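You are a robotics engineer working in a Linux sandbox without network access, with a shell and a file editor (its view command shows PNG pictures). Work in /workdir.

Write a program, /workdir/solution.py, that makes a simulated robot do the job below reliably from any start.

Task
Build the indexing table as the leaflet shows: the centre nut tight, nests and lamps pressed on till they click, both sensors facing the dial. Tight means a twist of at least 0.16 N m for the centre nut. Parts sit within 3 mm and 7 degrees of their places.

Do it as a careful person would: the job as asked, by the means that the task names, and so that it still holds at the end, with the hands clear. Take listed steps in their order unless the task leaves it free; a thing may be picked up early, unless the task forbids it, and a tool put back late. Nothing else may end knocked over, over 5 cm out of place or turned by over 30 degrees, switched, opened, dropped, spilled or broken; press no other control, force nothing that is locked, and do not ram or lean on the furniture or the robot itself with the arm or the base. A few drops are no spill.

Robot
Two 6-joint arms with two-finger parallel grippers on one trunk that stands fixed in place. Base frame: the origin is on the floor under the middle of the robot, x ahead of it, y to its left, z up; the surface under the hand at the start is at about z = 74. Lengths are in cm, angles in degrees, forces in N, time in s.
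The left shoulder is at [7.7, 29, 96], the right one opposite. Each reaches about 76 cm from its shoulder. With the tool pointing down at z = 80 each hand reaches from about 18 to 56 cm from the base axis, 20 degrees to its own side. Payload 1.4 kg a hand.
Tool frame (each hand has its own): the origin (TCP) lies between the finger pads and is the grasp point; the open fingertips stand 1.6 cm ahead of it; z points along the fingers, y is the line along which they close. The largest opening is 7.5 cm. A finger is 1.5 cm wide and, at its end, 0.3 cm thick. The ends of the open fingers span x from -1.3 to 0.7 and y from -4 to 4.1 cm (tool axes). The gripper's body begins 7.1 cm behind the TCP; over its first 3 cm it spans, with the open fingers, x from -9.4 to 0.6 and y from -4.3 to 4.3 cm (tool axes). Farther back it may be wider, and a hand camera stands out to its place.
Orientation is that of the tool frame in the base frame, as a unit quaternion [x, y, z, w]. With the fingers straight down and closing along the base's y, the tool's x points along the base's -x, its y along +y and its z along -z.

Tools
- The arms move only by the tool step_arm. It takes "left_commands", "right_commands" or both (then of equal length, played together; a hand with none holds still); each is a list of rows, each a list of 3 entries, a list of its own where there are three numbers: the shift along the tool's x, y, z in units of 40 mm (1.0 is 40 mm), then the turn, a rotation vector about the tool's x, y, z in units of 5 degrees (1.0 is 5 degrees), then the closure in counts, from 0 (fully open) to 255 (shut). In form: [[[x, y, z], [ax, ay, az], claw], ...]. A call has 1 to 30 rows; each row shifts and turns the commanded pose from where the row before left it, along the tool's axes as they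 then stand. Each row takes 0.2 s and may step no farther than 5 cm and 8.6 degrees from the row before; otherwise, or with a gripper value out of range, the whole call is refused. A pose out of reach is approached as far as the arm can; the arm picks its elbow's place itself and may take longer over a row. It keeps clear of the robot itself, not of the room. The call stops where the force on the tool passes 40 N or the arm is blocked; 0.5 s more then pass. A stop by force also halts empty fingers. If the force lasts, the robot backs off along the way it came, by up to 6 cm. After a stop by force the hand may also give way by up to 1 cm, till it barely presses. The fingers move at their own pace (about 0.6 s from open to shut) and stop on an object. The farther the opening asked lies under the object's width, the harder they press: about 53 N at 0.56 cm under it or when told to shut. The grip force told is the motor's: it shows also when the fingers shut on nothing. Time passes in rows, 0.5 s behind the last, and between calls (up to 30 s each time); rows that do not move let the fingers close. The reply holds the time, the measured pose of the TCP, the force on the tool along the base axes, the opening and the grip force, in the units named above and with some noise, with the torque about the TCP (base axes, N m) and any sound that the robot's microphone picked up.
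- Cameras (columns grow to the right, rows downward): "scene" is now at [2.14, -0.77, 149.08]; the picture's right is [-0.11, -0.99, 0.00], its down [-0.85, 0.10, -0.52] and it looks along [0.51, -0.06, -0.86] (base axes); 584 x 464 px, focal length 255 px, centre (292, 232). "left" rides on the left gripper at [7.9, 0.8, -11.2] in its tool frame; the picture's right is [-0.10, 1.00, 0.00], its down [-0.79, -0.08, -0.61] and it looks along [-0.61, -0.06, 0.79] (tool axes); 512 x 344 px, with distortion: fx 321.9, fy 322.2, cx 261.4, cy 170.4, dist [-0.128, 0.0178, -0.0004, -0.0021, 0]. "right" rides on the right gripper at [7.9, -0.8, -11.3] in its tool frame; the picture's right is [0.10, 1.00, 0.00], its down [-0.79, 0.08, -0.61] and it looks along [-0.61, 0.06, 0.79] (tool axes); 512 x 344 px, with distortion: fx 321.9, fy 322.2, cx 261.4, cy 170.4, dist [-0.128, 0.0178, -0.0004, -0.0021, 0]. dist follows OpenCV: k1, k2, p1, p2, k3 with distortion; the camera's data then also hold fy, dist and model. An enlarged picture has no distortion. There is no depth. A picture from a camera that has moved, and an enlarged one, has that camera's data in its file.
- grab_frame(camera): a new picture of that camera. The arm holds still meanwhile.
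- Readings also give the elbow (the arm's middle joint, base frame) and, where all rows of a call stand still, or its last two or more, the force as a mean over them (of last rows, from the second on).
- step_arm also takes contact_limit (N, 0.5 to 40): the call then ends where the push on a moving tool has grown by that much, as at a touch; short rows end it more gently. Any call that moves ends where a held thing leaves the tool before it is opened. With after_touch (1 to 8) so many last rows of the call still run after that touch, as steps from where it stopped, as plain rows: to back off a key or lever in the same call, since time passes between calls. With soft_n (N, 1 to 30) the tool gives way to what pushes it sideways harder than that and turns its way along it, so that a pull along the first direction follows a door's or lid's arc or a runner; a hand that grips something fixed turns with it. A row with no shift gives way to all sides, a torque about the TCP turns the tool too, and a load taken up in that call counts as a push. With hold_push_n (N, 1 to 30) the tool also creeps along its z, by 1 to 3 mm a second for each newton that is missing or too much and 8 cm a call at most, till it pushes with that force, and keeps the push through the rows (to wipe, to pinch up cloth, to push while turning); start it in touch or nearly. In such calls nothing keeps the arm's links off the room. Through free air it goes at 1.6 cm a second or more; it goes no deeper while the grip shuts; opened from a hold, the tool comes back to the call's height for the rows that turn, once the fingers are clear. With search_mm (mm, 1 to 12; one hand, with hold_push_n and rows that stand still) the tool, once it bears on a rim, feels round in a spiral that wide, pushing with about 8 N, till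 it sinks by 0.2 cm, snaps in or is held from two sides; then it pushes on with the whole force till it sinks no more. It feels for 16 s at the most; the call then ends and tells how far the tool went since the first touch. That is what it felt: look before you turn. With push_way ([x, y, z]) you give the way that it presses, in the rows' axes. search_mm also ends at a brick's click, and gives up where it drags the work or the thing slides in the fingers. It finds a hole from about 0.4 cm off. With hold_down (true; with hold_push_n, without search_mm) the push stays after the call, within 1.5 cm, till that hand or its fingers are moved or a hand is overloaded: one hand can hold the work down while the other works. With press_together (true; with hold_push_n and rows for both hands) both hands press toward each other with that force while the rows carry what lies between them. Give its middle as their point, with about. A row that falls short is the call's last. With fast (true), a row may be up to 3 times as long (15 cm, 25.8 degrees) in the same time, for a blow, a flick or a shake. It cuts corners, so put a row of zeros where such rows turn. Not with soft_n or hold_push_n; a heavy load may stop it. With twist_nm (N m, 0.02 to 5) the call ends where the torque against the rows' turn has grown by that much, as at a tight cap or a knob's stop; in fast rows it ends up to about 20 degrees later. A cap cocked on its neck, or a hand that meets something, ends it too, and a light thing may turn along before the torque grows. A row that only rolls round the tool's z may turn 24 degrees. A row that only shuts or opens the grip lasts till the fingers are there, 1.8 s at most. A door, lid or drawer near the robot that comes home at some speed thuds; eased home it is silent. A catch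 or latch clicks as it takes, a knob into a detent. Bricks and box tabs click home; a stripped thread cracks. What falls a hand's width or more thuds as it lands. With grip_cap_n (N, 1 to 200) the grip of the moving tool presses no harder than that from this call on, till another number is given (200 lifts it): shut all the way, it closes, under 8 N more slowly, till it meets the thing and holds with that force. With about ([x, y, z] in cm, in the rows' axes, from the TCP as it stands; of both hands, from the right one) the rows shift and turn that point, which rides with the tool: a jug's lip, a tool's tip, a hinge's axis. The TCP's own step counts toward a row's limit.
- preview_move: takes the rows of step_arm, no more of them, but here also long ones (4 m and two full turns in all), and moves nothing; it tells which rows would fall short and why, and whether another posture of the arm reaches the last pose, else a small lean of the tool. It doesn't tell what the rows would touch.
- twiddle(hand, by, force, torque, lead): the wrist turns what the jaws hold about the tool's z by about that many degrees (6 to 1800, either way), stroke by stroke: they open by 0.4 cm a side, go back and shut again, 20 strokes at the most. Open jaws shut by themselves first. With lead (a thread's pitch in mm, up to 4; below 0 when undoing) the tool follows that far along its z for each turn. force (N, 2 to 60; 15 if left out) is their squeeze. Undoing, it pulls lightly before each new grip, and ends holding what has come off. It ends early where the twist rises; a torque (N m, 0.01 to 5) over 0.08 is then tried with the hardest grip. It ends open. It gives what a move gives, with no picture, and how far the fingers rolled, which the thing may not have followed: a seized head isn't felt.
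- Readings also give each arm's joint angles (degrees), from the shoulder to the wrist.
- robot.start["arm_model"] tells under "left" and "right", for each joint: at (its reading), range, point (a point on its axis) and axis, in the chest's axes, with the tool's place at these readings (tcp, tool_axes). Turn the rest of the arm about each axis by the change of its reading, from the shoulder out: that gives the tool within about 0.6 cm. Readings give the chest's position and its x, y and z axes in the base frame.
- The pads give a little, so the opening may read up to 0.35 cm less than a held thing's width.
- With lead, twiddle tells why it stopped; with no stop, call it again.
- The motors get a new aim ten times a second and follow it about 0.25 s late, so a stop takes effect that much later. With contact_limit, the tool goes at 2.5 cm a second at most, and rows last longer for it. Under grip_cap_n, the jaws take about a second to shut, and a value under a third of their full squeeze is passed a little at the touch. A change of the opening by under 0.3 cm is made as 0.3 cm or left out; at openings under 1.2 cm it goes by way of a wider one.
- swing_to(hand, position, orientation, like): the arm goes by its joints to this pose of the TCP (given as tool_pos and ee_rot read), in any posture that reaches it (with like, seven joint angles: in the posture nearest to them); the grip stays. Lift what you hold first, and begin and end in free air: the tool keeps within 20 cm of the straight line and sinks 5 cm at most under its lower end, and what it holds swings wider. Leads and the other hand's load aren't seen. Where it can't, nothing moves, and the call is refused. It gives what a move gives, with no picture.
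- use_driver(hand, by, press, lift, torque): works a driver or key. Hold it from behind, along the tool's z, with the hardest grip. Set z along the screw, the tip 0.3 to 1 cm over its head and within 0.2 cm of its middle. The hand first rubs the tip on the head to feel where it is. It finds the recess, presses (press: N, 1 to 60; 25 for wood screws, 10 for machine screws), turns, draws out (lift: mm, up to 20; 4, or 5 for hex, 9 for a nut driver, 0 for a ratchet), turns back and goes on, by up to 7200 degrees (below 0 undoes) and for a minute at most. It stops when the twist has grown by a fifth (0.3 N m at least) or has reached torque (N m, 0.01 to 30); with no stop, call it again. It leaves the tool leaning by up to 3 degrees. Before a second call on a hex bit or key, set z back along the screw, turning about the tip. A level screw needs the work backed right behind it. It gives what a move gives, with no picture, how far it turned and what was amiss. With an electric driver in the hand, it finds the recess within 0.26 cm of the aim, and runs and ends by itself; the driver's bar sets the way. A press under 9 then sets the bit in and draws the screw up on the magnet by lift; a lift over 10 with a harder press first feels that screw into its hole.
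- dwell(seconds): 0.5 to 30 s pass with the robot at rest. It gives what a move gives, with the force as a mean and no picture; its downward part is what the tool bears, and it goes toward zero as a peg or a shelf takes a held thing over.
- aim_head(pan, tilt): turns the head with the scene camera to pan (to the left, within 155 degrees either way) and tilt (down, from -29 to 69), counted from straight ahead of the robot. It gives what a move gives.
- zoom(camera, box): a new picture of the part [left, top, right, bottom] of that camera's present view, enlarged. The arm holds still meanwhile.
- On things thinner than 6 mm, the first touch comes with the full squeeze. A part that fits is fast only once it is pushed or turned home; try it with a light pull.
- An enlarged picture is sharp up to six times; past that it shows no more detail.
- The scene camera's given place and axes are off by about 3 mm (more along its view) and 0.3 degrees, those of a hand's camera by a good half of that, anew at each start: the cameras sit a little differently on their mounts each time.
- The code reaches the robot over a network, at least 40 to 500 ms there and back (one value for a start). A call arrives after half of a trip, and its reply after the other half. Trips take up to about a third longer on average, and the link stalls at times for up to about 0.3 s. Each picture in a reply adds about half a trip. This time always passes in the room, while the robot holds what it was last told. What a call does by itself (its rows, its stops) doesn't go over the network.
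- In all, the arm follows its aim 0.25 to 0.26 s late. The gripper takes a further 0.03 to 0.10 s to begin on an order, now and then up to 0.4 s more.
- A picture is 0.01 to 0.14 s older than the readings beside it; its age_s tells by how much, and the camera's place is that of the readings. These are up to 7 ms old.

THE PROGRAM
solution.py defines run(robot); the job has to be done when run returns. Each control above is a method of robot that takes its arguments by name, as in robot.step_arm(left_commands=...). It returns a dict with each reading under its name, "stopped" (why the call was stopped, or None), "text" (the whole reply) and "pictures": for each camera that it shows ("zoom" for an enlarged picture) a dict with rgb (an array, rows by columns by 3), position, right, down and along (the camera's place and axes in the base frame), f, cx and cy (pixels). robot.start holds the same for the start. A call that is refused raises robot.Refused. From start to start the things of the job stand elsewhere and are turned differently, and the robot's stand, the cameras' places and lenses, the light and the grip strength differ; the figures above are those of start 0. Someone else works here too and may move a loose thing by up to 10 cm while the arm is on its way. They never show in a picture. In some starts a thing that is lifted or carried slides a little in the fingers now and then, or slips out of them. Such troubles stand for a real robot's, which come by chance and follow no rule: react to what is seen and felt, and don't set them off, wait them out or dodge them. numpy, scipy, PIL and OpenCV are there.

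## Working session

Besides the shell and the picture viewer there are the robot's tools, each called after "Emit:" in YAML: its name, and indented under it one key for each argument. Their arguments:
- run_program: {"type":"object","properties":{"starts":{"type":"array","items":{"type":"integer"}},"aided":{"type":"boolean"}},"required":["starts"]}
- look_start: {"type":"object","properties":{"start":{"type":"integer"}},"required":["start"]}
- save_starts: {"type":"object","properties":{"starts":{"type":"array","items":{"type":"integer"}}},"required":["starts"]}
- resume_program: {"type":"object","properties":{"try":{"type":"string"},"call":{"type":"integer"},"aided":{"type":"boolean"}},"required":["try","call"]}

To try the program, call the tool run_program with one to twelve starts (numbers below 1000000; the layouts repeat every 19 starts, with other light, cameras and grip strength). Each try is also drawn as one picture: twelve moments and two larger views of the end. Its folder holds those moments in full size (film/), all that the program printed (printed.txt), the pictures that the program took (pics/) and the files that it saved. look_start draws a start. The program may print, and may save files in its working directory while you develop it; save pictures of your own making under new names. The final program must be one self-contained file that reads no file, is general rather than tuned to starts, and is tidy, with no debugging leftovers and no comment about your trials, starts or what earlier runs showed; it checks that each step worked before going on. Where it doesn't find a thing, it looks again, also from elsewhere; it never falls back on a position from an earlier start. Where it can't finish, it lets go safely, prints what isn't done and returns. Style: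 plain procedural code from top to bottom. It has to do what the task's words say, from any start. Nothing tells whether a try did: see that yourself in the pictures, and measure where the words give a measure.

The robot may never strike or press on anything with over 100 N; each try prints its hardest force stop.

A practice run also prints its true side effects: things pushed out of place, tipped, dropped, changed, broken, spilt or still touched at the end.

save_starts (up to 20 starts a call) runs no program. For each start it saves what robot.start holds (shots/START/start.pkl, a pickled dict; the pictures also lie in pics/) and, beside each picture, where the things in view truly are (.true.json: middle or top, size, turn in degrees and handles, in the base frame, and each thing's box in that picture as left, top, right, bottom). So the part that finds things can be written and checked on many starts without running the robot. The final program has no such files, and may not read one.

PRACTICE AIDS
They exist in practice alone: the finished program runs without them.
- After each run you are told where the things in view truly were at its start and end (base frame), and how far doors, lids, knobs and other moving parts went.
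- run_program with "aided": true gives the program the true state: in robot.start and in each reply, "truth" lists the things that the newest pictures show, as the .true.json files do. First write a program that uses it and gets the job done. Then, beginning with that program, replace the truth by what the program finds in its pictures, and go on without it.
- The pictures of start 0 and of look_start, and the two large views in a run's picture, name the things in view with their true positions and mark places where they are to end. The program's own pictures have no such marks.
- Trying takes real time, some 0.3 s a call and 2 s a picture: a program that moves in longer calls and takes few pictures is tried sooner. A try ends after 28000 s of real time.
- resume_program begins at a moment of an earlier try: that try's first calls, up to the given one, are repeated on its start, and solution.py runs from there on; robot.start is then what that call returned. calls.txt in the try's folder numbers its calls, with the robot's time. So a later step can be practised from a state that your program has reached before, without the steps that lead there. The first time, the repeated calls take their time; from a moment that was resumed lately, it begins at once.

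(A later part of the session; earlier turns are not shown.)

```bash
cd /workdir && cat src/5_arms.py
```

```text
# ---------------------------------------------------------------- the arms

SIDES = {"left": 1, "right": -1}
UPPER_ARM = 26.4
FOREARM = np.array([-6, 0, 24.5])
WRIST = 7.4
HAND = np.array([4.4, 0, 16.63])
FULL_STRETCH = 51.1    # from the shoulder to the wrist; beyond it the arm is too straight to be steered
JOINT_RANGE = np.array([[-145, -88, 2, -88, -88, -118], [145, 118, 175, 88, 88, 118]])
STIFFNESS = np.radians([80, 80, 80, 10, 10, 10])            # N m for each degree that a joint is off its aim
FRICTION = np.array([0.18, 0.7, 0.4, 0.33, 0.27, 0.25])    # how far a moving joint trails its aim
BACKLASH = np.array([0.14, 0, 0, 0, 0.05, 0.05])
SHAKE = np.r_[np.linspace(2.0, 0.45, 12) * (-1) ** np.arange(1, 13), 0]    # in units of friction
OPENING = 7.5
LIGHT_GRIP, FIRM_GRIP = 25, 200
PAD = np.array([0.07, 0, 1.1])     # the middle of the fingertips' pads in the tool frame

# An arm's errors: six joint offsets, a shift of the shoulder, three sags, six of the camera's mount.
USUAL_ERRORS = np.r_[np.zeros(9), 0.2, 0.25, 0.05, np.zeros(6)]
ERROR_SPREAD = np.r_[0.6, 0.6, 0.6, 3, 3, 4, 1, 1, 0.5, [0.12] * 3, [0.12] * 3, [0.17] * 3]


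def shoulder(hand):
    return np.array([6, 30 * SIDES[hand], 96.0])


def forward(hand, joints):
    """The tool's pose at these joint angles; a list of them gives a stack of poses."""
    swing, lift, elbow, pitch, yaw, roll = np.asarray(joints, float).T
    wrist = rot("y", lift + elbow + pitch)
    R = wrist @ rot("x", yaw) @ rot("z", roll)
    place = [2, 0, 0] + rot("y", lift)[..., 2] * UPPER_ARM + rot("y", lift + elbow) @ FOREARM
    return frame(shoulder(hand), rot("z", swing)) @ frame(place + wrist[..., 2] * WRIST + R @ HAND, R)


def inverse(hand, T):
    """The joint angles for a pose or a stack of poses, and how far the arm has to stretch."""
    x, y, z = (T[..., :3, 3] - T[..., :3, :3] @ HAND - shoulder(hand)).T
    swing = np.degrees(np.arctan2(y, x))
    R = rot("z", -swing) @ T[..., :3, :3]
    pitch = np.arctan2(R[..., 0, 2], R[..., 2, 2]) % (2 * np.pi)
    out, up = np.hypot(x, y) - 2 - WRIST * np.sin(pitch), z - WRIST * np.cos(pitch)
    stretch, fore = np.hypot(out, up), norm(FOREARM)
    span = np.clip(stretch, 5, FULL_STRETCH)
    bend = np.arccos((span ** 2 - UPPER_ARM ** 2 - fore ** 2) / (2 * UPPER_ARM * fore))
    lift = np.arctan2(out, up) - np.arctan2(fore * np.sin(bend), UPPER_ARM + fore * np.cos(bend))
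    elbow = bend + np.arctan2(-FOREARM[0], FOREARM[2])
    rest = [lift, elbow, pitch - lift - elbow, -np.arcsin(R[..., 1, 2]), np.arctan2(R[..., 1, 0], R[..., 1, 1])]
    return np.stack([swing, *np.degrees(rest)], -1), stretch


def tool_turn(yaw, tilt):
    """Fingers down and closing level, leaning by tilt toward the bearing yaw."""
    return rot("z", yaw) @ rot("y", -np.asarray(tilt, float)) @ np.diag([-1.0, 1, -1])


def joint_errors(errors, joints):
    """What the true joint angles have beyond the motors': offsets, and sag under the arm's weight."""
    angles = np.radians(np.cumsum(joints[..., 1:4], -1) + [0, -13.8, 0])
    levers = np.cumsum((np.sin(angles) * [2.6, 2.5, 1.5])[..., ::-1], -1)[..., ::-1] - [4, 2.5, 0.4]
    extra = np.zeros(joints.shape)
    extra[..., 1:4] = levers * errors[9:12]
    return errors[:6] + extra


def true_pose(arm, joints, errors):
    return frame(errors[6:9]) @ forward(arm.hand, joints + joint_errors(errors, joints))


def tool_pose(arm):
    return true_pose(arm, arm.motors + arm.slack, arm.errors)


def camera_pose(arm):
    return tool_pose(arm) @ nudged(arm.mount, arm.errors[12:])


def read_pose(hand, reply):
    return frame(reply[hand + "_tool_pos"], Rotation.from_quat(reply[hand + "_ee_rot"]).as_matrix())


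def read_joints(hand, reply):
    """The motors' angles, refined by the finer reading of the tool's pose."""
    told = np.delete(reply[hand + "_joint angles"], 2) - [0, 0, 0, 0, 90, 0]
    joints = told * np.where([1, 0, 0, 0, 1, 1], -SIDES[hand], 1)
    pose, *others = forward(hand, joints + np.vstack([np.zeros(6), 0.1 * np.eye(6)]))
    weights = np.repeat([3, 1], 3)
    slopes = np.array([weights * step_to(pose, other) / 0.1 for other in others])
    miss = weights * step_to(pose, read_pose(hand, reply))
    return joints + np.linalg.solve(slopes @ slopes.T + np.eye(6), slopes @ miss)


def new_arm(hand, start):
    motors, gap = read_joints(hand, start), start[hand + "_finger_gap"]
    return SimpleNamespace(hand=hand, motors=motors, aim=motors, slack=np.zeros(6), droop=np.zeros(6),
                           mount=inv(read_pose(hand, start)) @ as_view(start["pictures"][hand])["pose"],
                           errors=USUAL_ERRORS, sightings=[], gap=gap, asked_gap=gap, gain=1.0, load=None, hold=None)


def take_readings(job, reply):
    for arm in job.arms.values():
        motors = read_joints(arm.hand, reply)
        arm.slack = np.clip(arm.slack - (motors - arm.motors), -BACKLASH, BACKLASH)
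        arm.motors, arm.gap = motors, reply[arm.hand + "_finger_gap"]
        if arm.load is not None:
            heard = str(reply.get("heard"))
            arm.load.clicked = "snap" in heard or (arm.load.clicked and "pop" not in heard)
    return reply


def bearing(arm, joints, push=0.0):
    """How far aims must lie off these joint angles to carry the load and press it down by so many newtons."""
    weight, point = (0, PAD) if arm.load is None else (KINDS[arm.load.kind].weight, arm.hold[:3, 3])
    here, *others = [forward(arm.hand, joints + turn)[..., 2, :] @ np.r_[point, 1]
                     for turn in np.vstack([np.zeros(6), 0.01 * np.eye(6)])]
    levers = (np.stack(others, -1) - here[..., None]) / 100 / np.radians(0.01)
    return arm.droop + (weight - push) * levers / STIFFNESS


def stay(job, arm, joints=None):
    """Tells an arm to be where it is, or at joint angles near by, so that its aim is known."""
    joints = arm.motors if joints is None else joints
    aim = joints + bearing(arm, joints)
    pose, arm.aim = forward(arm.hand, aim), arm.motors
    with suppress(job.robot.Refused):
        take_readings(job, job.robot.swing_to(hand=arm.hand, position=pose[:3, 3].tolist(),
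                                              orientation=Rotation.from_matrix(pose[:3, :3]).as_quat().tolist()))
        arm.aim = aim


def play(job, arm, aims, **options):
    """Plays rows through these joint angles, until they end or are stopped."""
    closure, rows = int(round(255 * (1 - arm.asked_gap / OPENING))), []
    for aim in aims:
        step = step_to(*forward(arm.hand, [arm.aim, aim]))
        count = int(max(norm(step[:3]) / 4.6, norm(step[3:]) / 8)) + 1
        poses = forward(arm.hand, np.linspace(arm.aim, aim, count + 1))
        rows += [[(step[:3] / 4).tolist(), (step[3:] / 5).tolist(), closure] for step in map(step_to, poses, poses[1:])]
        arm.aim = aim
    for first in range(0, len(rows), 30):
        reply = take_readings(job, job.robot.step_arm(**{arm.hand + "_commands": rows[first:first + 30]}, **options))
        if not reply["stopped"] and "out of reach" in reply["text"]:
            reply = dict(reply, stopped="out of reach")
        if reply["stopped"]:
            slipped = "left the tool" in reply["stopped"]
            if slipped:
                arm.load = None
            stay(job, arm)
            require(not slipped, "it slipped out of the fingers")
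            break
    return reply


def paced(arm, aims, pace):
    """Aims along the same way, at most pace apart, with a soft start and end."""
    aims = np.vstack([arm.aim, aims])
    poses = forward(arm.hand, aims)
    steps = np.array(list(map(step_to, poses, poses[1:])))
    effort = np.r_[0, np.cumsum(np.maximum(norm(steps[:, :3]) / pace, norm(steps[:, 3:]) / 7.5) + 1e-6)]
    count = int(np.ceil(effort[-1])) + 1
    speed = np.minimum(np.minimum(np.arange(count), np.arange(count)[::-1]) + 1, 2.0)
    marks = np.cumsum(speed) / speed.sum() * effort[-1]
    return np.array([np.interp(marks, effort, angles) for angles in aims.T]).T


def wanted_angles(arm, poses):
    """Where the motors would have to stand for these poses of the true tool, and the arm's stretch."""
    joints, stretch = inverse(arm.hand, frame(-arm.errors[6:9]) @ np.array(poses))
    return joints - joint_errors(arm.errors, joints), stretch


def motor_angles(arm, poses):
    return np.clip(wanted_angles(arm, poses)[0], *(JOINT_RANGE + [[1], [-1]]))


def leading(arm, poses, push=0.0, share=1.0):
    """Aims that lead the true tool through poses, ahead of each joint by a share of its friction."""
    goals = motor_angles(arm, poses)
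    reached, way, aims = arm.motors + arm.slack, np.zeros(6), []
    for goal in goals:
        moving = np.abs(goal - reached) > 0.05
        reached, way = np.where(moving, goal, reached), np.where(moving, np.sign(goal - reached), way)
        aims.append(reached + way * (share * FRICTION + BACKLASH))
    return aims + bearing(arm, goals, push)


def follow(job, arm, poses, pace=4.0):
    require(not play(job, arm, paced(arm, leading(arm, poses), pace))["stopped"], "the arm met something")


def line(start, end):
    """Poses on the straight way to end, about a centimetre apart."""
    step = step_to(start, end)
    count = int(max(norm(step[:3]), norm(step[3:]) / 4)) + 1
    return [nudged(start, step * share) for share in np.arange(1, count + 1) / count]


def move(job, arm, goal, pace=2.0):
    follow(job, arm, line(tool_pose(arm), goal), pace)


def settle(job, arm, goal, learning=0.0):
    """Moves to a near pose, where a fading shake frees the joints of their friction and play.

    In free air, a share of what the joints then rest off their goal is learnt as their droop.
    """
    joints = motor_angles(arm, goal)
    shake = SHAKE[:, None] * (FRICTION + BACKLASH) * [1, 1, 1, -1, 1, 1]
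    play(job, arm, np.r_[paced(arm, leading(arm, line(tool_pose(arm), goal)), 1.5), joints + bearing(arm, joints) + shake])
    arm.slack = np.zeros(6)
    arm.droop = arm.droop + learning * np.clip(joints - arm.motors, -0.7, 0.7)


def creep(job, arm, goal):
    """Moves to a near pose without passing it, making up bit by bit for what the joints trail."""
    joints = motor_angles(arm, goal)
    play(job, arm, paced(arm, leading(arm, line(tool_pose(arm), goal), share=0.5), 1.0))
    for count in range(6):
        miss = joints - arm.motors - arm.slack
        if norm(tool_pose(arm)[:3, 3] - true_pose(arm, joints, arm.errors)[:3, 3]) < 0.12:
            break
        way, lag = np.sign(miss), arm.aim - bearing(arm, joints) - arm.motors
        lead = way * np.clip(way * lag, 0.5 * FRICTION, 2.2 * FRICTION)
        play(job, arm, [np.where(np.abs(miss) > 0.04, arm.aim - lag + lead + miss, arm.aim)] * 2)


def lower(job, arm, goal, push):
    """A short, slow move that ends pressing down by so many newtons."""
    joints = motor_angles(arm, goal)
    lead = np.clip((joints - arm.motors) / 0.15, -1, 1) * (FRICTION + BACKLASH)
    going = np.linspace(arm.motors, joints, 6)[1:] + lead + bearing(arm, joints)
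    play(job, arm, np.r_[going, np.linspace(going[-1], joints + bearing(arm, joints, push), 4)[1:]])


def set_gap(job, arm, gap, **options):
    arm.asked_gap = min(gap, OPENING)
    play(job, arm, [arm.aim], **options)


# ---------------------------------------------------------------- the gripper and its camera

def hull(corners):
    corners = np.array(corners, float)
    planes = np.unique(ConvexHull(corners).equations.round(6), axis=0)
    return dict(corners=corners, planes=planes, pose=np.eye(4), colour=None)


def box(xs, ys, zs):
    return hull([(x, y, z) for x in xs for y in ys for z in zs])


def finger(side):
    """A finger whose inner face lies at y = 0."""
    sections = [(1.7, -0.55, 0.3), (-1, -3.1, 0.9), (-3.7, -5.8, 1.9), (-5.3, -7.4, 2.5)]
    return hull([(x, side * y, z) for z, back, thick in sections for x in (back, 0.7) for y in (0, thick)])


def filling(solids, spacing):
    """Points spread through convex solids."""
    points = []
    for solid in solids:
        corners = apply(solid["pose"], solid["corners"].reshape(-1, 3))
        shares = np.linspace(0, 1, int(norm(np.ptp(corners, axis=0)) / spacing) + 2)[:, None, None, None]
        points.append((corners[:, None] * (1 - shares) + corners[None] * shares).reshape(-1, 3))
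    points = np.vstack(points)
    return points[np.unique(np.round(points / spacing), axis=0, return_index=True)[1]]


FINGERS = {side: finger(side) for side in (1, -1)}
BODY = [box((-9.4, 0.7), (-5.5, 5.5), (-7.1, -5.3)), box((-9.4, 0.7), (-4.5, 4.5), (-21, -7.1)),
        box((0.7, 7.5), (-1.5, 1.5), (-13.5, -11)), hull([(x, y, z) for y in (-2.1, 2.1) for x, z in
                                                        ((7.05, -12.2), (9, -10.65), (10.55, -12.6), (8.6, -14.15))])]
FINGER_POINTS = filling([FINGERS[1]], 0.6)
BODY_POINTS = filling(BODY, 1.6)
SIGHT_LINE = np.vstack([np.linspace((7.9, 0, -11.2), (1.2, y, -0.5), 14) for y in (-1, 0, 1)])


def fingers_at(gap):
    return [dict(FINGERS[side], pose=flat(y=side * gap / 2)) for side in (1, -1)]


def finger_points(gap):
    points = FINGER_POINTS + [0, gap / 2, 0]
    return np.r_[points, points * [1, -1, 1]]


def in_the_way(arm):
    """The solids of a hand that hide things from its camera: the fingers, their carriage and what they hold."""
    solids = fingers_at(arm.gap) + BODY[:1]
    if arm.load is not None:
        solids += placed(KINDS[arm.load.kind].model, arm.hold)
    return placed(solids, tool_pose(arm))


def hand_view(job, arm, middle=None, radius=None):
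    """A picture of the hand's camera: all of it, or enlarged round a ball."""
    wide = job.wide[arm.hand]
    size = np.array(wide["rgb"].shape[1::-1], float)
    centre, half = size / 2, size / 2
    if middle is not None:
        view = dict(wide, pose=camera_pose(arm))
        half = half * np.clip(radius * wide["f"] / norm(middle - view["pose"][:3, 3]) / half[1], 0.25, 1)
        centre = np.clip(project(view, middle), half, size - half)
    picture = job.robot.zoom(camera=arm.hand, box=np.r_[centre - half, centre + half].tolist())["pictures"]["zoom"]
    return dict(as_view(picture, arm.gain), pose=camera_pose(arm))


def note_sighting(job, arm, found):
    """Keeps a fit of the base plate for the arm's calibration."""
    scatter = np.linalg.inv(found["info"] + 1e-3 * np.eye(6)) + np.diag(np.repeat([0.04, 0.08], 3) ** 2)
    arm.sightings.append((arm.motors + arm.slack, inv(camera_pose(arm)) @ found["pose"],
                          np.linalg.inv(np.linalg.cholesky(scatter))))


def calibrate(job, arm):
    """Fits the arm's errors to all its sightings of the base plate."""
    joints, seen, weights = map(np.array, zip(*arm.sightings))

    def residuals(errors):
        miss = inv(job.base) @ true_pose(arm, joints, errors) @ nudged(arm.mount, errors[12:]) @ seen
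        steps = np.c_[miss[:, :3, 3], np.degrees(Rotation.from_matrix(miss[:, :3, :3]).as_rotvec())]
        return np.r_[(weights @ steps[..., None]).ravel(), (errors - USUAL_ERRORS) / ERROR_SPREAD]

    arm.errors = least_squares(residuals, arm.errors, loss="soft_l1", f_scale=2, x_scale=ERROR_SPREAD).x
```

```bash
cd /workdir && cat src/6_plan.py src/7_steps.py
```

```text
# ---------------------------------------------------------------- keeping clear and choosing grips

CELL = 0.25
GRID_CORNER = np.array([-20, -110.0])
GRID_SHAPE = (880, 520)
TRUNK = [prism(rectangle(36, 110), 0, 85, None)]

# Grips: the tool's tilt, how high the part is taken (0 to 1), and how far short of its middle.
GRIP_TILTS, GRIP_HEIGHTS, GRIP_SHORTS = np.transpose(
    [(tilt, height, 0) for tilt in np.r_[-40, -35, -30:0:10, 0:30:5, 30:45:2.5, 45:56:5] for height in (0, 0.5, 1)]
    + [(tilt, height, short) for tilt in np.r_[42:67:1.5]
       for height, short in ((1, 0), (1.3, 0.3), (1.2, 0.6), (1.2, 0.9), (1.2, 1.2))]
    + [(way * tilt, 0, 0) for tilt in range(70, 111, 10) for way in (1, -1)])
FROM_THE_SIDE = np.abs(GRIP_TILTS) >= 70    # grips on the middle of a part that has fallen over
BEARING_STEP = 5
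BEARINGS = np.arange(0, 360, BEARING_STEP)
JAW_PLAY = 1.6      # how much wider than a part the jaws stand while they go round it
HOVER = 3.0
AWKWARD = 15        # the cost from which on a plan is a last resort
TALLEST = 7.2       # of the loose parts: an empty hand travels above them, wherever they stand


def solids_of(parts):
    return [solid for part in parts if part.pose is not None for solid in placed(KINDS[part.kind].model, part.pose)]


def scenery(job, *without):
    """The solids of the base plate and of all parts that lie somewhere."""
    return placed(BASE, job.base) + solids_of(part for part in job.parts if all(part is not other for other in without))


def height_map(job, solids):
    """The height over each cell of the bench of the leaflet, the robot's trunk and these solids."""
    stairs = [prism(rectangle(2, 43), 0, min(3.4 * (i + 1), 27), None, flat(2 * i + 0.7)) for i in range(9)]
    shapes = [(apply(solid["pose"], solid["corners"]), solid["planes"] is not None)
              for solid in solids + placed(stairs, job.leaflet) + TRUNK]
    ground = np.full(GRID_SHAPE, BENCH_Z, np.float32)
    for corners, convex in sorted(shapes, key=lambda shape: shape[0][..., 2].max()):
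        paint(ground, (corners[..., :2] - GRID_CORNER) / CELL, float(corners[..., 2].max()), convex)
    return ground


def widened(ground, margin):
    size = 2 * int(round(margin / CELL)) + 1
    return cv2.dilate(ground, cv2.getStructuringElement(cv2.MORPH_ELLIPSE, (size, size)))


def grounds_of(job, solids):
    """Height maps of some solids with a tight, a roomy and a wide margin."""
    ground = height_map(job, solids)
    return [widened(ground, margin) for margin in (0.25, 0.9, 2.0)]


def headroom(ground, poses, points):
    """For each pose, the least height of the points over the ground."""
    world = (poses[:, :3, :3] @ points.T + poses[:, :3, 3:]).astype(np.float32)
    columns = np.clip((world[:, 0] - GRID_CORNER[0]) / CELL + 0.5, 0, GRID_SHAPE[1] - 1).astype(int)
    rows = np.clip((world[:, 1] - GRID_CORNER[1]) / CELL + 0.5, 0, GRID_SHAPE[0] - 1).astype(int)
    return (world[:, 2] - ground[rows, columns]).min(1)


def travel(job, arm, goal):
    """Takes the tool to a pose: straight up, across just over all that is in the way, straight down."""
    start = tool_pose(arm)
    ends = motor_angles(arm, [start, goal])
    poses = true_pose(arm, np.linspace(*ends, int(np.abs(ends[1] - ends[0]).max() / 1.5) + 2), arm.errors)
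    points = np.r_[finger_points(arm.gap), finger_points(max(arm.gap, arm.asked_gap)), BODY_POINTS]
    ground = widened(height_map(job, scenery(job)), 2.5)
    if arm.load is None:
        ground = np.maximum(ground, BENCH_Z + TALLEST)
    else:
        points = np.r_[points, apply(arm.hold, KINDS[arm.load.kind].corners)]
    lift = np.maximum(0, 2.2 - headroom(ground, poses, points))
    heights = maximum_filter1d(poses[:, 2, 3] + lift, 5, mode="nearest")
    poses[:, 2, 3] = np.minimum(np.maximum.accumulate(heights), np.maximum.accumulate(heights[::-1])[::-1])
    follow(job, arm, line(start, poses[0]) + list(poses) + line(poses[-1], goal), 4.0 if arm.load is None else 3.0)


def grips_of(kind):
    """Tool poses in a part's frame: a row for each tilt and height, a column for each bearing."""
    R = tool_turn(BEARINGS[None], GRIP_TILTS[:, None])
    pad = R @ PAD + GRIP_SHORTS[:, None, None] * rot("z", BEARINGS)[..., 0]
    lowest = (R @ FINGERS[1]["corners"].T)[..., 2, :].min(-1)
    tips = KINDS[kind].tips[0] + GRIP_HEIGHTS[:, None] * min(np.ptp(KINDS[kind].tips), 1.2)
    heights = np.where(FROM_THE_SIDE[:, None], KINDS[kind].height / 2 - pad[..., 2], tips - lowest)
    return frame(np.stack([-pad[..., 0], -pad[..., 1], heights], -1), R)


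def strain(arm, poses):
    """A cost that grows toward the limits of the arm, and is infinite at them."""
    joints, stretch = wanted_angles(arm, poses)
    room = np.minimum(joints - JOINT_RANGE[0], JOINT_RANGE[1] - joints)
    room = np.c_[room - 4, (FULL_STRETCH - stretch) * 5]
    cost = 1.5 * (np.maximum(0, 1 - room / 15) ** 2).sum(1)
    return cost + np.select([room.min(1) < -1.5, room.min(1) < 0], [np.inf, AWKWARD])


def pose_costs(arm, kind, poses, grounds, rise):
    """How awkward each tool pose is for gripping a part or letting it go, coming from so far above."""
    tilt, slant = -np.degrees(np.arcsin(np.clip(poses[:, 2, :2], -1, 1))).T
    cost = np.maximum(strain(arm, poses), strain(arm, raised(poses, rise))) + (tilt / np.where(tilt < 0, 25, 45)) ** 2
    cost += np.where((np.abs(slant) < 25) & (poses[:, 2, 2] < 0), (slant / 10) ** 2, np.inf)
    usable = np.flatnonzero(np.isfinite(cost))
    tight, roomy, wide = grounds
    fingers = np.r_[finger_points(KINDS[kind].width), finger_points(KINDS[kind].width + JAW_PLAY)]
    for ground, points, needed, penalty in ((tight, fingers, -0.1, np.inf), (tight, BODY_POINTS, 0, np.inf),
                                            (tight, fingers, 0.05, AWKWARD), (roomy, BODY_POINTS, 0.3, AWKWARD),
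                                            (roomy, fingers, 0.05, 0.6), (wide, BODY_POINTS, 0.7, 0.6),
                                            (wide, BODY_POINTS, 2.0, 0.4), (tight, SIGHT_LINE, 0, 1.5)):
        cost[usable[headroom(ground, poses[usable], points) < needed]] += penalty
        usable = usable[np.isfinite(cost[usable])]
    return cost


def grip_costs(arm, kind, pose, grounds, rise=HOVER):
    poses = (pose @ grips_of(kind)).reshape(-1, 4, 4)
    costs = pose_costs(arm, kind, poses, grounds, rise).reshape(-1, len(BEARINGS))
    return costs + (0.6 * GRIP_HEIGHTS + 2 * GRIP_SHORTS + 3 * GRIP_SHORTS ** 2 + 2 * AWKWARD * (GRIP_SHORTS > 1))[:, None]


def askew(kind, most=0):
    """For each bearing, a cost for how far the jaws stand off the part's flats."""
    flats = KINDS[kind].flats
    angle = np.abs(wrapped(BEARINGS, flats)) if flats else np.zeros(len(BEARINGS))
    return np.where(angle > most, np.inf, angle / 10)


def shunned(part, hand):
    """For each grip, a cost for being like one with which this hand has failed at this part."""
    return sum((np.abs(GRIP_TILTS - GRIP_TILTS[row]) < 8)[:, None] + 1.0 * (np.abs(wrapped(BEARINGS - BEARINGS[column])) < 20)
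               for side, row, column in part.failures if side == hand)


def turns_of(kind):
    """The angles by which a part can be turned and look the same."""
    return np.arange(0, 360, KINDS[kind].turn or BEARING_STEP)


def onward_costs(kind, at_end):
    """For each grip, the least cost at the end of a carry, however the part is turned there."""
    return np.min([np.roll(at_end, turn // BEARING_STEP, 1) for turn in turns_of(kind)], 0)


def free_spots(job, part):
    """Clear places on the bench, near the robot, where a part can be put down and gripped anew."""
    radius = KINDS[part.kind].radius
    ground = height_map(job, scenery(job, part))
    room = cv2.distanceTransform((ground <= BENCH_Z).astype(np.uint8), cv2.DIST_L2, 5) * CELL - radius
    rows, columns = np.mgrid[0:GRID_SHAPE[0]:4, 0:GRID_SHAPE[1]:4].reshape(2, -1)
    spots = np.c_[np.c_[columns, rows] * CELL + GRID_CORNER, np.full(len(rows), BENCH_Z)]
    edge = (np.array([32.5, 65]) - np.abs(apply(inv(job.bench), spots)[:, :2])).min(1)
    usable = (edge > radius + 2.5) & (room[rows, columns] > 1.5)
    spots, cramped = spots[usable], 4 * np.maximum(0, 5 - room[rows, columns][usable])
    left, right = (np.abs(norm(spots[:, :2] - shoulder(hand)[:2]) - 40) for hand in SIDES)
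    chosen = []
    for away in (np.maximum(left, right), left, right, left, right):
        chosen.append(spots[(away + cramped).argmin()])
        cramped = cramped + 100 * (norm(spots - chosen[-1]) < 8)
    return chosen


def seat_costs(job, step, grounds):
    """For each hand, the cost of each grip for putting a step's part on its seat."""
    costs = {}
    for hand, arm in job.arms.items():
        cost = grip_costs(arm, step.kind, seat_of(job, step), grounds, step.rise + HOVER) + askew(step.kind)
        if step.fasten == "screw":
            cost = maximum_filter1d(cost, 100 // BEARING_STEP + 1, axis=1, mode="wrap")
        lever = (np.maximum(0, GRIP_TILTS - (28 if step.fasten else 35)) / 7) ** 2
        costs[hand] = onward_costs(step.kind, cost) + np.where((GRIP_SHORTS > 0) | FROM_THE_SIDE, np.inf, lever)[:, None]
    return costs


def cheapest(plans):
    return min(plans, key=lambda plan: plan.cost)


def plan_carry(job, part, step=None, solids=None):
    """Chooses a hand and a grip that take a part to a step's seat, or to a spot from where that works.

    Without a step it goes to a spot. A part that has fallen over may first have to be laid
    another way round. The plan's cost is infinite where nothing works.
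    """
    kind, grips, plans = part.kind, grips_of(part.kind), []
    grounds = grounds_of(job, scenery(job, part) if solids is None else solids)
    seated = seat_costs(job, step, grounds) if step else dict.fromkeys(SIDES, 0)

    def costs_at(pose):
        return {hand: grip_costs(arm, kind, pose, grounds) + shunned(part, hand) for hand, arm in job.arms.items()}

    def least(costs, onward):
        return min((costs[hand] + askew(kind) + onward[hand]).min() for hand in SIDES)

    def consider(onward, spot, extra, off_flats=0):
        for hand in SIDES:
            costs = here[hand] + askew(kind, off_flats) + onward[hand] + extra
            best = np.unravel_index(costs.argmin(), costs.shape)
            plans.append(SimpleNamespace(cost=costs[best], arm=job.arms[hand], part=part, grip=grips[best], spot=spot,
                                         choice=(hand, *best)))

    def consider_spot(spot, costs, extra):
        consider({hand: onward_costs(kind, costs[hand]) for hand in SIDES}, spot, extra + 1.5 * (part.moves + 1), 30)

    here = costs_at(part.pose)
    consider(seated, None, 0 if step else np.inf)
    for spot in free_spots(job, part) if cheapest(plans).cost > 2.5 else ():
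        there = costs_at(flat(*spot))
        for yaw in yaws_of(kind):
            turned = {hand: np.roll(there[hand], -yaw // BEARING_STEP, 1) for hand in SIDES}
            consider_spot(flat(*spot, yaw), turned, least(turned, seated))
        upright = {hand: there[hand].min(1, keepdims=True) for hand in SIDES}
        for rest in ways_to_lie(kind, 45) if lean_of(part.pose) > 40 else ():
            rest = frame(spot + [0, 0, KINDS[kind].width / 2], rest) @ flat(z=-KINDS[kind].height / 2)
            lying = costs_at(rest)
            consider_spot(rest, lying, least(lying, upright) + 5)
    return cheapest(plans)


def turn_costs(job, arm, place, turns, rise):
    """How awkward it is to set the held part at a place, for each of these turns."""
    poses = place @ frame(R=rot("z", turns)) @ inv(arm.hold)
    return pose_costs(arm, arm.load.kind, poses, grounds_of(job, scenery(job)), rise + HOVER)


# ---------------------------------------------------------------- the steps of the leaflet

THREAD_LENGTH = 0.7
THREAD_PITCH = 0.125


def leaflet_steps():
    """Each step: the kind of part, the step that it sits on (None: the base plate), its pose on
    that, how far it slides down, how it is fastened, and how high it rests until then."""
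    def step(name, kind, on, seat, rise, fasten=None, rest=0.0):
        return SimpleNamespace(name=name, kind=kind, on=on, seat=seat, rise=rise, fasten=fasten, rest=rest,
                               part=None, yaw=0.0)

    steps = [step("tall bush", "tall bush", None, flat(), 7.7),
             step("short bush", "short bush", None, flat(0, -7), 3.3),
             step("crank", "crank", None, flat(0, -7, 1.2, -90), 2.1),
             step("star wheel", "star wheel", None, flat(z=1.8), 5.9),
             step("dial", "dial", "star wheel", flat(z=2.6), 3.3),
             step("centre nut", "nut", None, flat(z=6.7), 1.0, "screw", THREAD_LENGTH)]
    stations = {"blue": 90, "green": 0, "yellow": -90, "red": 180}
    steps += [step("nest for " + shade, "nest", "dial", flat(yaw=yaw) @ flat(5.35, 0, 0.6), 0.6, "click")
              for shade, yaw in stations.items()]
    steps += [step(shade + " workpiece", shade + " workpiece", "nest for " + shade, flat(z=1.05), 0.85)
              for shade in stations]
    posts = {"far": flat(9.6, 0, 0, 180), "left": flat(0, 9.6, 0, -90)}
    steps += [step(side + " post", "post", None, seat, 1.5) for side, seat in posts.items()]
    steps += [step(side + " sensor", "sensor", side + " post", flat(z=6.2), 1.0) for side in posts]
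    steps += [step("green lamp", "green lamp", None, flat(8.5, -12.5, 1.4), 0.7, "click", 0.42),
              step("red lamp", "red lamp", "green lamp", flat(z=3.25), 0.75, "click", 0.42)]
    return {entry.name: entry for entry in steps}


def seat_of(job, step):
    """The pose that a step's part is to have; what it sits on may be turned within its play."""
    below = job.steps.get(step.on)
    return (seat_of(job, below) @ flat(yaw=below.yaw) if below else job.base) @ step.seat


def done_steps(job):
    return [step for step in job.steps.values() if step.part is not None]


def next_step(job):
    return next((step for step in job.steps.values() if step.part is None), None)


def loose_parts(job, kind=None):
    return [part for part in job.parts if kind in (None, part.kind) and part.pose is not None
            and all(part is not step.part for step in job.steps.values())]


def restack(job):
    for step in done_steps(job):
        step.part.pose = seat_of(job, step) @ flat(yaw=step.yaw)


def rides_on(job, step, carrier):
    return step is carrier or (step.on is not None and rides_on(job, job.steps[step.on], carrier))
```

```bash
cd /workdir && cat src/8_moves.py
```

```text
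# ---------------------------------------------------------------- looking round

def find_fixtures(job):
    """Finds the base plate, the leaflet and the bench; the plate also shows how the head camera is off."""
    for pan in (0, 20, -20):
        take_readings(job, job.robot.aim_head(pan=pan, tilt=58))
        wide, close = bench_pictures(job)
        found = find_base(close)
        if found["share"] > 0.3:
            break
    require(found["share"] > 0.3, "the base plate is not in sight")
    job.base = flat(*found["pose"][:2, 3], PLATE_Z, yaw_of(found["pose"]))
    wide["pose"] = job.head = job.base @ inv(found["pose"]) @ close["pose"]
    job.leaflet = find_leaflet(wide, job.base)["pose"]
    job.bench = find_bench(wide, job.base)


def survey(job):
    """Sees with the head camera which parts are still where they were, and finds the others."""
    view = dict(bench_pictures(job)[1], pose=job.head)
    for step in reversed(done_steps(job)):
        if step.rise < 2 and not step.fasten and all(other.on != step.name for other in done_steps(job)):
            found = sighted_at(job, view, step.part, step.part.pose)
            log('  still', step.name, found and found["score"])
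            if found and found["score"] < -0.1:
                step.part.pose, step.part = None, None
    for part in loose_parts(job):
        found = sighted_at(job, view, part, part.pose)
        if found:
            part.pose = found["pose"] if found["score"] > 0.35 else None
    step = next_step(job)
    log('  missing', [p.kind for p in missing_parts(job)] if len(missing_parts(job)) < 9 else 'many'); sought = missing_parts(job)
    for part in missing_parts(job, step.kind)[:1] if step else ():
        part.astray = True
        found = sighted_at(job, view, part, raised(seat_of(job, step), step.rest / 2))
        part.pose = found["pose"] if found and found["score"] > 0.35 else None
    for astray in (False, True):
        find_parts(job, view, astray)
    log('SURVEY', [(p.kind, None if p.pose is None else p.pose[:3, 3], p.astray) for p in sought if len(sought) < 9 or p.pose is None or p.astray]); keep_survey(job, view)


def look_from(job, arm, point, turn, tilt, distance):
    """A picture of a point from a hand that is turned aside so far and tilted at least so much."""
    x, y, _ = point - shoulder(arm.hand)
    R = tool_turn(np.degrees(np.arctan2(y, x)) + turn, tilt + np.arange(0, 30, 5))
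    poses = frame(point - R @ (distance * np.array([-0.42, 0, 0.9]) + arm.mount[:3, 3]), R)
    poses[:, 2, 3] = np.maximum(poses[:, 2, 3], PLATE_Z + 13)
    travel(job, arm, poses[(strain(arm, poses) + 0.1 * np.arange(len(poses))).argmin()])
    return hand_view(job, arm)


def calibrate_on_base(job, arm):
    """Looks at the base plate from several sides and fits the arm's errors."""
    for side in ((0, 0, 32), (-55, 5, 29), (-20, 25, 27), (20, 0, 25), (55, 15, 27)):
        view = look_from(job, arm, apply(job.base, (1.5, -2, 0)), *side)
        if not arm.sightings:
            on_plate = silhouette(view, BASE[:1], job.base) > 0
            arm.gain = arm.gain * 146 / np.median(view["rgb"][on_plate], 0)
            view = hand_view(job, arm)
        blockers = in_the_way(arm) + solids_of(job.parts)
        guesses = [job.base @ flat(yaw=yaw) for yaw in range(-8, 9, 2)]
        pose, _ = search(view, BASE, guesses, 4, blockers, pixels_per_cm=4)
        found = fit(view, BASE, pose, (2, 2, 2, 5, 5, 5), blockers, (14, 10, 7, 5, 3, 2))
        if found["share"] > 0.45:
            note_sighting(job, arm, found)
            calibrate(job, arm)
    log('CAL', arm.hand, len(arm.sightings), arm.errors)
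    require(len(arm.sightings) >= 3, "the hand's camera doesn't see the base plate")


def search_by_hand(job, arm):
    """Looks for missing parts behind the table, on it and beside it, from where the head can't look."""
    side, arm.asked_gap = SIDES[arm.hand], OPENING
    for x, y, turn in ((17, 2 * side, -35), (0, 0, -20), (-5, 0, 45), (10, 35 * side, 0)):
        if missing_parts(job):
            view = look_from(job, arm, apply(job.base, (x, y, 0)), turn * side, -5, 30)
            for astray in (False, True):
                find_parts(job, view, astray, in_the_way(arm))
            log('  by hand', arm.hand, x, y, [p.kind for p in missing_parts(job)]); keep_survey(job, view)


def look_round(job):
    if job.base is None:
        find_fixtures(job)
    survey(job)
    for arm in job.arms.values():
        if len(arm.sightings) < 3:
            calibrate_on_base(job, arm)
        search_by_hand(job, arm)
        park(job, arm)


def close_view(job, arm, kind, pose, spare):
    middle, size = extent(KINDS[kind].model)
    return hand_view(job, arm, apply(pose, middle), size + spare)


def look_at(job, arm, part, pose, radius):
    """Where the hand's camera sees a resting part, within radius of a pose."""
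    kind = KINDS[part.kind]
    view = close_view(job, arm, part.kind, pose, radius)
    blockers = in_the_way(arm) + scenery(job, part)
    if len(visible_edges(view, kind.model, pose, blockers)[0]) < 25:
        return pose
    lean = 6 if part.astray else 0.3
    spread = (0.6, 0.6, 0.5, lean, lean, 5 if kind.turn else 0.01)
    for slide, yaws, pixels_per_cm in ((radius, range(-42, 43, 6), 8), (0.25, range(-12, 13, 3), 14)):
        pivot = middle_of(part.kind, pose)
        guesses = [pivot @ flat(yaw=yaw) @ inv(pivot) @ pose for yaw in (yaws if kind.turn or part.astray else [0])]
        best, score = search(view, kind.model, guesses, slide, blockers, pixels_per_cm, level=False)
        fits = [fit(view, kind.model, start, spread, blockers, (12, 8, 5, 3)) for start in (pose, best)]
        found = fits[0] if fits[0]["share"] > fits[1]["share"] + 0.1 else fits[1]
        pose = found["pose"]
    log('  look', part.kind, score, found["share"], step_to(part.pose, pose))
    if score + found["share"] < 1.05:
        part.pose = None
    require(part.pose is not None, "it isn't where it was")
    return pose


def note_pose(part, pose):
    part.pose = pose if part.astray else flat(*pose[:2, 3], BENCH_Z, yaw_of(pose))


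# ---------------------------------------------------------------- taking parts

def held_pose(arm):
    return tool_pose(arm) @ arm.hold


def holding_at(arm, place, height=0.0):
    """The tool's pose that has the held part so high over a place."""
    return raised(place, height) @ inv(arm.hold)


def squeezed(kind, hold):
    """The pose in the tool that the flat jaws give to a part: between them, and square to them."""
    heading = yaw_of(inv(hold) @ flat(yaw=90)) - 90
    if KINDS[kind].flats:
        heading = heading - wrapped(heading, 90)
    lean = np.degrees(np.arctan2(hold[0, 2], hold[2, 2]))
    return frame(hold[:3, 3] * [1, 0, 1], rot("y", lean) @ rot("z", -heading))


def close_on(job, arm, part, pose, grip, force):
    """Brings the open jaws round a resting part, by sight, and shuts them on it; gives its pose."""
    width = KINDS[part.kind].width
    for _ in range(3):
        creep(job, arm, pose @ grip)
        pose = look_at(job, arm, part, pose, 0.6)
        miss = apply(tool_pose(arm), PAD) - apply(pose @ grip, PAD)
        log('  grip miss', miss)
        if norm(miss[:2]) < 0.3 and abs(miss[2]) < 0.2:
            break
    require(norm(miss) < 0.7, "the jaws don't get round it")
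    set_gap(job, arm, 0, grip_cap_n=force)
    log('  gap', arm.gap)
    require(0.7 * width < arm.gap < width + 0.6, "the jaws missed it")
    arm.load, arm.hold = part, squeezed(part.kind, inv(tool_pose(arm)) @ pose)
    part.pose, part.astray = None, False
    return pose


def pick_up(job, arm, part, grip):
    """Looks at a part from above and grips it, unless it lies so that another grip has to be chosen."""
    kind, planned = KINDS[part.kind], part.pose
    above = apply(planned, kind.corners)[:, 2].max() + 2.6 - apply(planned @ grip, PAD)[2]
    arm.asked_gap = kind.width + JAW_PLAY
    travel(job, arm, raised(planned @ grip, max(HOVER, above)))
    stay(job, arm)
    pose = look_at(job, arm, part, planned, 1.8)
    note_pose(part, pose)
    change = step_to(planned, part.pose)
    if norm(change[:3]) > 1.2 or norm(change[3:]) > 10 or np.isinf(strain(arm, [part.pose @ grip])[0]):
        log('  REPLAN', change)
        return
    move(job, arm, raised(pose @ grip, 1.5))
    pose = look_at(job, arm, part, pose, 0.6)
    creep(job, arm, raised(pose @ grip, 1.0))
    short = norm(apply(grip, PAD)[:2])
    close_on(job, arm, part, pose, grip, LIGHT_GRIP if short > 0.5 else FIRM_GRIP)


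def check_hold(job, arm):
    """Sees that the part is still in the fingers, and measures it anew where it has slid."""
    kind, guess = KINDS[arm.load.kind], held_pose(arm)
    if arm.gap < 0.6 * kind.width:
        arm.load = None
    require(arm.load is not None, "it slipped out of the fingers")
    view = close_view(job, arm, arm.load.kind, guess, 0.8)
    blockers = placed(fingers_at(arm.gap), tool_pose(arm))
    across = tool_pose(arm)[:3, 1]
    pivot = frame(apply(guess, extent(kind.model)[0]), np.c_[np.cross(across, guess[:3, 2]), across, guess[:3, 2]])
    spin = 3 if kind.turn and not kind.flats else 0.1
    found = fit_about(view, kind.model, guess, pivot, (0.05, 0.05, 0.05, 0.2, 0.5, spin), blockers)
    start = guess
    if found["share"] < 0.7:
        guesses = [raised(pivot, -drop) @ frame(R=rot("y", lean) @ rot("z", yaw)) @ inv(pivot) @ guess
                   for drop in (0, 0.4, 0.8, 1.2) for lean in (0, -8, 8, -16, 16)
                   for yaw in ((0, -6, 6, -12, 12) if spin > 1 else (0,))]
        start, _ = search(view, kind.model, guesses, 0.4, blockers, 12, level=False)
        start = tool_pose(arm) @ squeezed(arm.load.kind, inv(tool_pose(arm)) @ start)
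    loose = fit_about(view, kind.model, start, pivot, (0.5, 0.1, 0.5, 0.3, 5, spin), blockers, (14, 10, 6, 4, 3))
    log('  hold', found["step"], found["share"], 'loose', step_to(guess, loose["pose"]), loose["share"], 'SLID' if loose["share"] > found["share"] + 0.12 else '')
    if loose["share"] > found["share"] + 0.12:
        found = loose
    arm.hold = inv(tool_pose(arm)) @ found["pose"]


def open_jaws(job, arm):
    """Takes the strain off a part that stands, and opens the jaws round it."""
    part = arm.load
    part.pose, arm.load = held_pose(arm), None
    play(job, arm, paced(arm, [arm.motors + arm.droop], 1.0))
    set_gap(job, arm, KINDS[part.kind].width + JAW_PLAY)


def let_go(job, arm):
    open_jaws(job, arm)
    move(job, arm, raised(tool_pose(arm), HOVER))


# ---------------------------------------------------------------- putting parts on

# Where to aim at each try: off by so much in x and y, and turned by so much.
TRIES = [(0, 0, 0), (0, 0, 0), (0, 0, 0), (0.14, 0, 1.5), (-0.07, 0.12, -1.5), (-0.07, -0.12, 0),
         (-0.22, 0, 3), (0.11, -0.19, -3), (0.11, 0.19, 0), (0, 0, 0), (0.3, 0, -5), (0, 0.3, 5), (-0.3, 0, 0), (0, -0.3, 0)]


def see_seat(job, arm, step):
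    """A step's seat as this arm sees it now: by the base plate first, then by what it sits on."""
    view, shift = hand_view(job, arm), np.eye(4)
    built = placed(BASE, job.base) + solids_of(other.part for other in done_steps(job))
    found = fit_about(view, built, np.eye(4), job.base, (0.2, 0.2, 0.2, 0.3, 0.3, 0.3), in_the_way(arm))
    found["pose"] = found["pose"] @ job.base
    if found["share"] > 0.4:
        before = camera_pose(arm)
        note_sighting(job, arm, found)
        calibrate(job, arm)
        view["pose"] = camera_pose(arm)
        shift = view["pose"] @ inv(before) @ found["pose"] @ inv(job.base)
    carrier = job.steps.get(step.on)
    while carrier and carrier.on and not KINDS[carrier.kind].turn:
        carrier = job.steps[carrier.on]
    if carrier is None or not KINDS[carrier.kind].turn:
        return shift @ seat_of(job, step)
    riders = [other.part for other in done_steps(job) if rides_on(job, other, carrier)]
    found = fit_about(view, solids_of(riders), shift, shift @ carrier.part.pose, (0.06, 0.06, 0.04, 0.15, 0.15, 2),
                      in_the_way(arm) + placed(scenery(job, *riders), shift))
    log('  carrier', carrier.name, found["step"], found["share"], found["count"], 'yaw', carrier.yaw + found["step"][5])
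    if found["share"] < 0.4:
        return shift @ seat_of(job, step)
    seat = found["pose"] @ seat_of(job, step)
    carrier.yaw = np.clip(carrier.yaw + found["step"][5], -6, 6)
    restack(job)
    return seat


def height_over(arm, place):
    return held_pose(arm)[2, 3] - place[2, 3]


def sink(job, arm, place, top, bottom):
    """Lowers the held part past the height top, bit by bit while it goes; tells how high it stops."""
    goal = top - 0.6
    while True:
        lower(job, arm, holding_at(arm, place, goal), 3.5)
        height = height_over(arm, place)
        log('  sink', goal, step_to(place, held_pose(arm)))
        if goal <= bottom or height > goal + 0.3:
            return height
        goal = max(height - 1.0, bottom)


def holds_fast(job, arm):
    """Tries with a light pull whether the held part is fastened."""
    pose = held_pose(arm)
    lower(job, arm, holding_at(arm, pose, 0.4), -5)
    lifted = height_over(arm, pose)
    lower(job, arm, holding_at(arm, pose), 1)
    log('  pull', lifted)
    return lifted < 0.75


def click_home(job, arm):
    """Presses harder and harder until the part clicks, and eases off again; tells whether it did."""
    joints = arm.motors
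    for push in (18, 23, 28, 33, 38):
        if not arm.load.clicked:
            play(job, arm, paced(arm, [joints + bearing(arm, joints, push)], 0.6))
            log('  press', push, arm.load.clicked, job.robot.last[arm.hand + '_wrist_force'])
    stay(job, arm, joints)
    log('  click', arm.load.clicked, arm.hand)
    require(arm.load.clicked or not holds_fast(job, arm), "it is stuck without a click")
    return arm.load.clicked


def feel_on(job, arm, step, turn):
    """Carries the held part to its seat and tries round about until it goes on; gives the seat as seen."""
    seat, height, entered = seat_of(job, step), step.rise, False
    travel(job, arm, holding_at(arm, seat @ turn, step.rise + 1.6))
    for count, (x, y, yaw) in enumerate(TRIES):
        if count % 3 == 0 or entered:
            settle(job, arm, holding_at(arm, seat @ turn, min(step.rise, height + 1) + 1.0), learning=0 if count else 0.3)
            check_hold(job, arm)
            seat = see_seat(job, arm, step)
        place = seat @ flat(x, y, 0, yaw) @ turn
        settle(job, arm, holding_at(arm, place, min(step.rise, height + 0.3) + 0.6))
        log('  hover', count, step_to(seat @ turn, held_pose(arm)))
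        height = sink(job, arm, place, min(step.rise, height + 0.3), step.rest - 0.2)
        entered = height < step.rest + (0.1 if step.fasten == "screw" else 0.2) + 0.015 * count
        if entered and (step.fasten != "click" or click_home(job, arm)):
            log('  HOME', step.name, count, step_to(seat @ turn, held_pose(arm)))
            return seat
    raise RuntimeError("it doesn't go on")


def stroke(job, arm, place, grip, end, drop=0.0, push=0.0, **options):
    """Takes a grip round an upright axis to the turn end; gives how far that was clockwise, and any stop."""
    def still_to_go():
        return yaw_of(inv(place @ flat(yaw=end)) @ tool_pose(arm) @ inv(grip))

    angle = still_to_go()
    poses = [place @ flat(0, 0, -share * drop, end + (1 - share) * angle) @ grip for share in np.linspace(0, 1, 40)[1:]]
    stopped = play(job, arm, paced(arm, leading(arm, poses, push), 4.0), **options)["stopped"]
    return angle - still_to_go(), stopped


def turn_nut(job, arm, seat, turns, push):
    """One stroke down the thread under a light grip, which ends where the twist rises."""
    place, drop = frame(held_pose(arm)[:3, 3], seat[:3, :3]), THREAD_PITCH * (turns[0] - turns[1]) / 360
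    return stroke(job, arm, place, inv(arm.hold), turns[1], drop, push, twist_nm=0.28, grip_cap_n=LIGHT_GRIP)


def tighten(job, arm):
    """Turns the nut on in small steps; tells whether the twist shows it to be tight."""
    start, twists = held_pose(arm), []
    for turned in range(3, 46, 3):
        reply = play(job, arm, leading(arm, [holding_at(arm, start @ flat(yaw=-turned))] * 3))
        twists.append(reply[arm.hand + "_torque"][2])
        log('  tighten', turned, reply[arm.hand + "_torque"])
        if twists[-1] > 0.45:
            return True
    return np.median(twists[-7:]) > 0.3


def screw_down(job, arm, seat, turns):
    """Runs the caught nut down its thread, gripping it anew for each stroke, and tightens it."""
    nut, grip = arm.load, inv(arm.hold)
    grip[:3, 3] -= np.r_[apply(grip, PAD)[:2], apply(grip, FINGERS[1]["corners"])[:, 2].min() - KINDS["nut"].tips[0]]
    seen, left, firm = held_pose(arm), min(height_over(arm, seat), THREAD_LENGTH), False
    for _ in range(50):
        place = frame(seen[:3, 3], seat[:3, :3])
        open_jaws(job, arm)
        stroke(job, arm, place, grip, turns[0])
        seen = close_on(job, arm, nut, place @ flat(yaw=turns[0]), grip, FIRM_GRIP if firm else LIGHT_GRIP)
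        if firm and tighten(job, arm):
            return
        turned, stopped = (0, None) if firm else turn_nut(job, arm, seat, turns, 0)
        left -= THREAD_PITCH * turned / 360
        firm = not firm and (bool(stopped) or left < 0)
        log('  stroke', turned, left, step_to(seat, seen)[:3], firm)
    raise RuntimeError("the nut doesn't get tight")


def longest_stroke(job, arm, seat):
    """The two turns of the held nut between which the hand moves most freely."""
    turns = np.arange(0, 360, 10)
    costs = turn_costs(job, arm, seat, turns, 0)
    options = [(maximum_filter1d(costs, 2 * half + 1, mode="wrap") - 0.25 * half, half) for half in range(3, 8)]
    costs, half = min(options, key=lambda option: option[0].min())
    require(np.isfinite(costs.min()), "the hand can't turn the nut")
    return turns[costs.argmin()] + 10 * half, turns[costs.argmin()] - 10 * half


def best_turn(job, arm, place, rise):
    """The turn at which the held part is best set at a place."""
    turns = turns_of(arm.load.kind)
    costs = turn_costs(job, arm, place, turns, rise)
    log('  turn cost', costs.min())
    require(np.isfinite(costs.min()), "the hand can't set it there with this grip")
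    return turns[costs.argmin()]


def centre_dial(job, arm):
    """Turns the dial, by the part that the hand has just set on it, to the middle of its play."""
    dial = job.steps["dial"]
    turned = yaw_of(inv(job.base) @ dial.part.pose)
    log('  dial turned', turned)
    if abs(turned) > 1:
        settle(job, arm, job.base @ flat(yaw=-turned) @ inv(job.base) @ tool_pose(arm))
        dial.yaw -= turned / 2


def check_seated(job, arm, step):
    """Sees that a part that has been let go sits on its seat; else it counts as loose again."""
    part, kind, seat = step.part, KINDS[step.kind], see_seat(job, arm, step)
    blockers = in_the_way(arm) + placed(scenery(job, part), seat @ inv(seat_of(job, step)))
    spread = (0.1, 0.1, 0.3, 1, 1, 3 if kind.turn else 0.01)
    found = fit(close_view(job, arm, step.kind, seat, 0.5), kind.model, seat, spread, blockers)
    miss = step_to(seat, found["pose"])
    log('  SEATED', step.name, miss, found["share"], found["count"])
    sits = found["count"] < 25 or (found["share"] > 0.45 and np.abs(miss[:3]).max() < 0.3 and norm(miss[3:]) < 6)
    if not sits and not part.clicked:
        part.astray, step.part = True, None
    require(step.part, "it doesn't sit right")
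    step.yaw = miss[5]
    restack(job)


def put_on(job, arm, step):
    """Sets the held part on its seat, unless it is caught there already, fastens it and lets go."""
    part, seat = arm.load, seat_of(job, step)
    turns = longest_stroke(job, arm, seat) if step.fasten == "screw" else [best_turn(job, arm, seat, step.rise)]
    caught = step.fasten and norm(step_to(seat, held_pose(arm))[:3]) < 1.5 and holds_fast(job, arm)
    if not caught:
        seat = feel_on(job, arm, step, flat(yaw=turns[0]))
    if step.fasten == "screw":
        if not caught:
            turn_nut(job, arm, seat, turns, 3)
            require(holds_fast(job, arm), "the nut hasn't caught the thread")
        screw_down(job, arm, seat, turns)
    elif caught:
        settle(job, arm, holding_at(arm, flat(*held_pose(arm)[:3, 3], yaw_of(held_pose(arm)))))
        require(click_home(job, arm), "it doesn't click")
    if step.on and rides_on(job, job.steps[step.on], job.steps["dial"]):
        centre_dial(job, arm)
    let_go(job, arm)
    step.part = part
    restack(job)
    check_seated(job, arm, step)


def put_down(job, arm, spot):
    """Sets the held part on the bench."""
    part = arm.load
    place = spot @ flat(yaw=best_turn(job, arm, spot, 0))
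    travel(job, arm, holding_at(arm, place, 1.5))
    check_hold(job, arm)
    require(sink(job, arm, place, 0.6, -1.0) < 1.2, "something is in the way on the bench")
    let_go(job, arm)
    part.astray, part.moves = lean_of(spot) > 40, part.moves + 1
    note_pose(part, part.pose)
```

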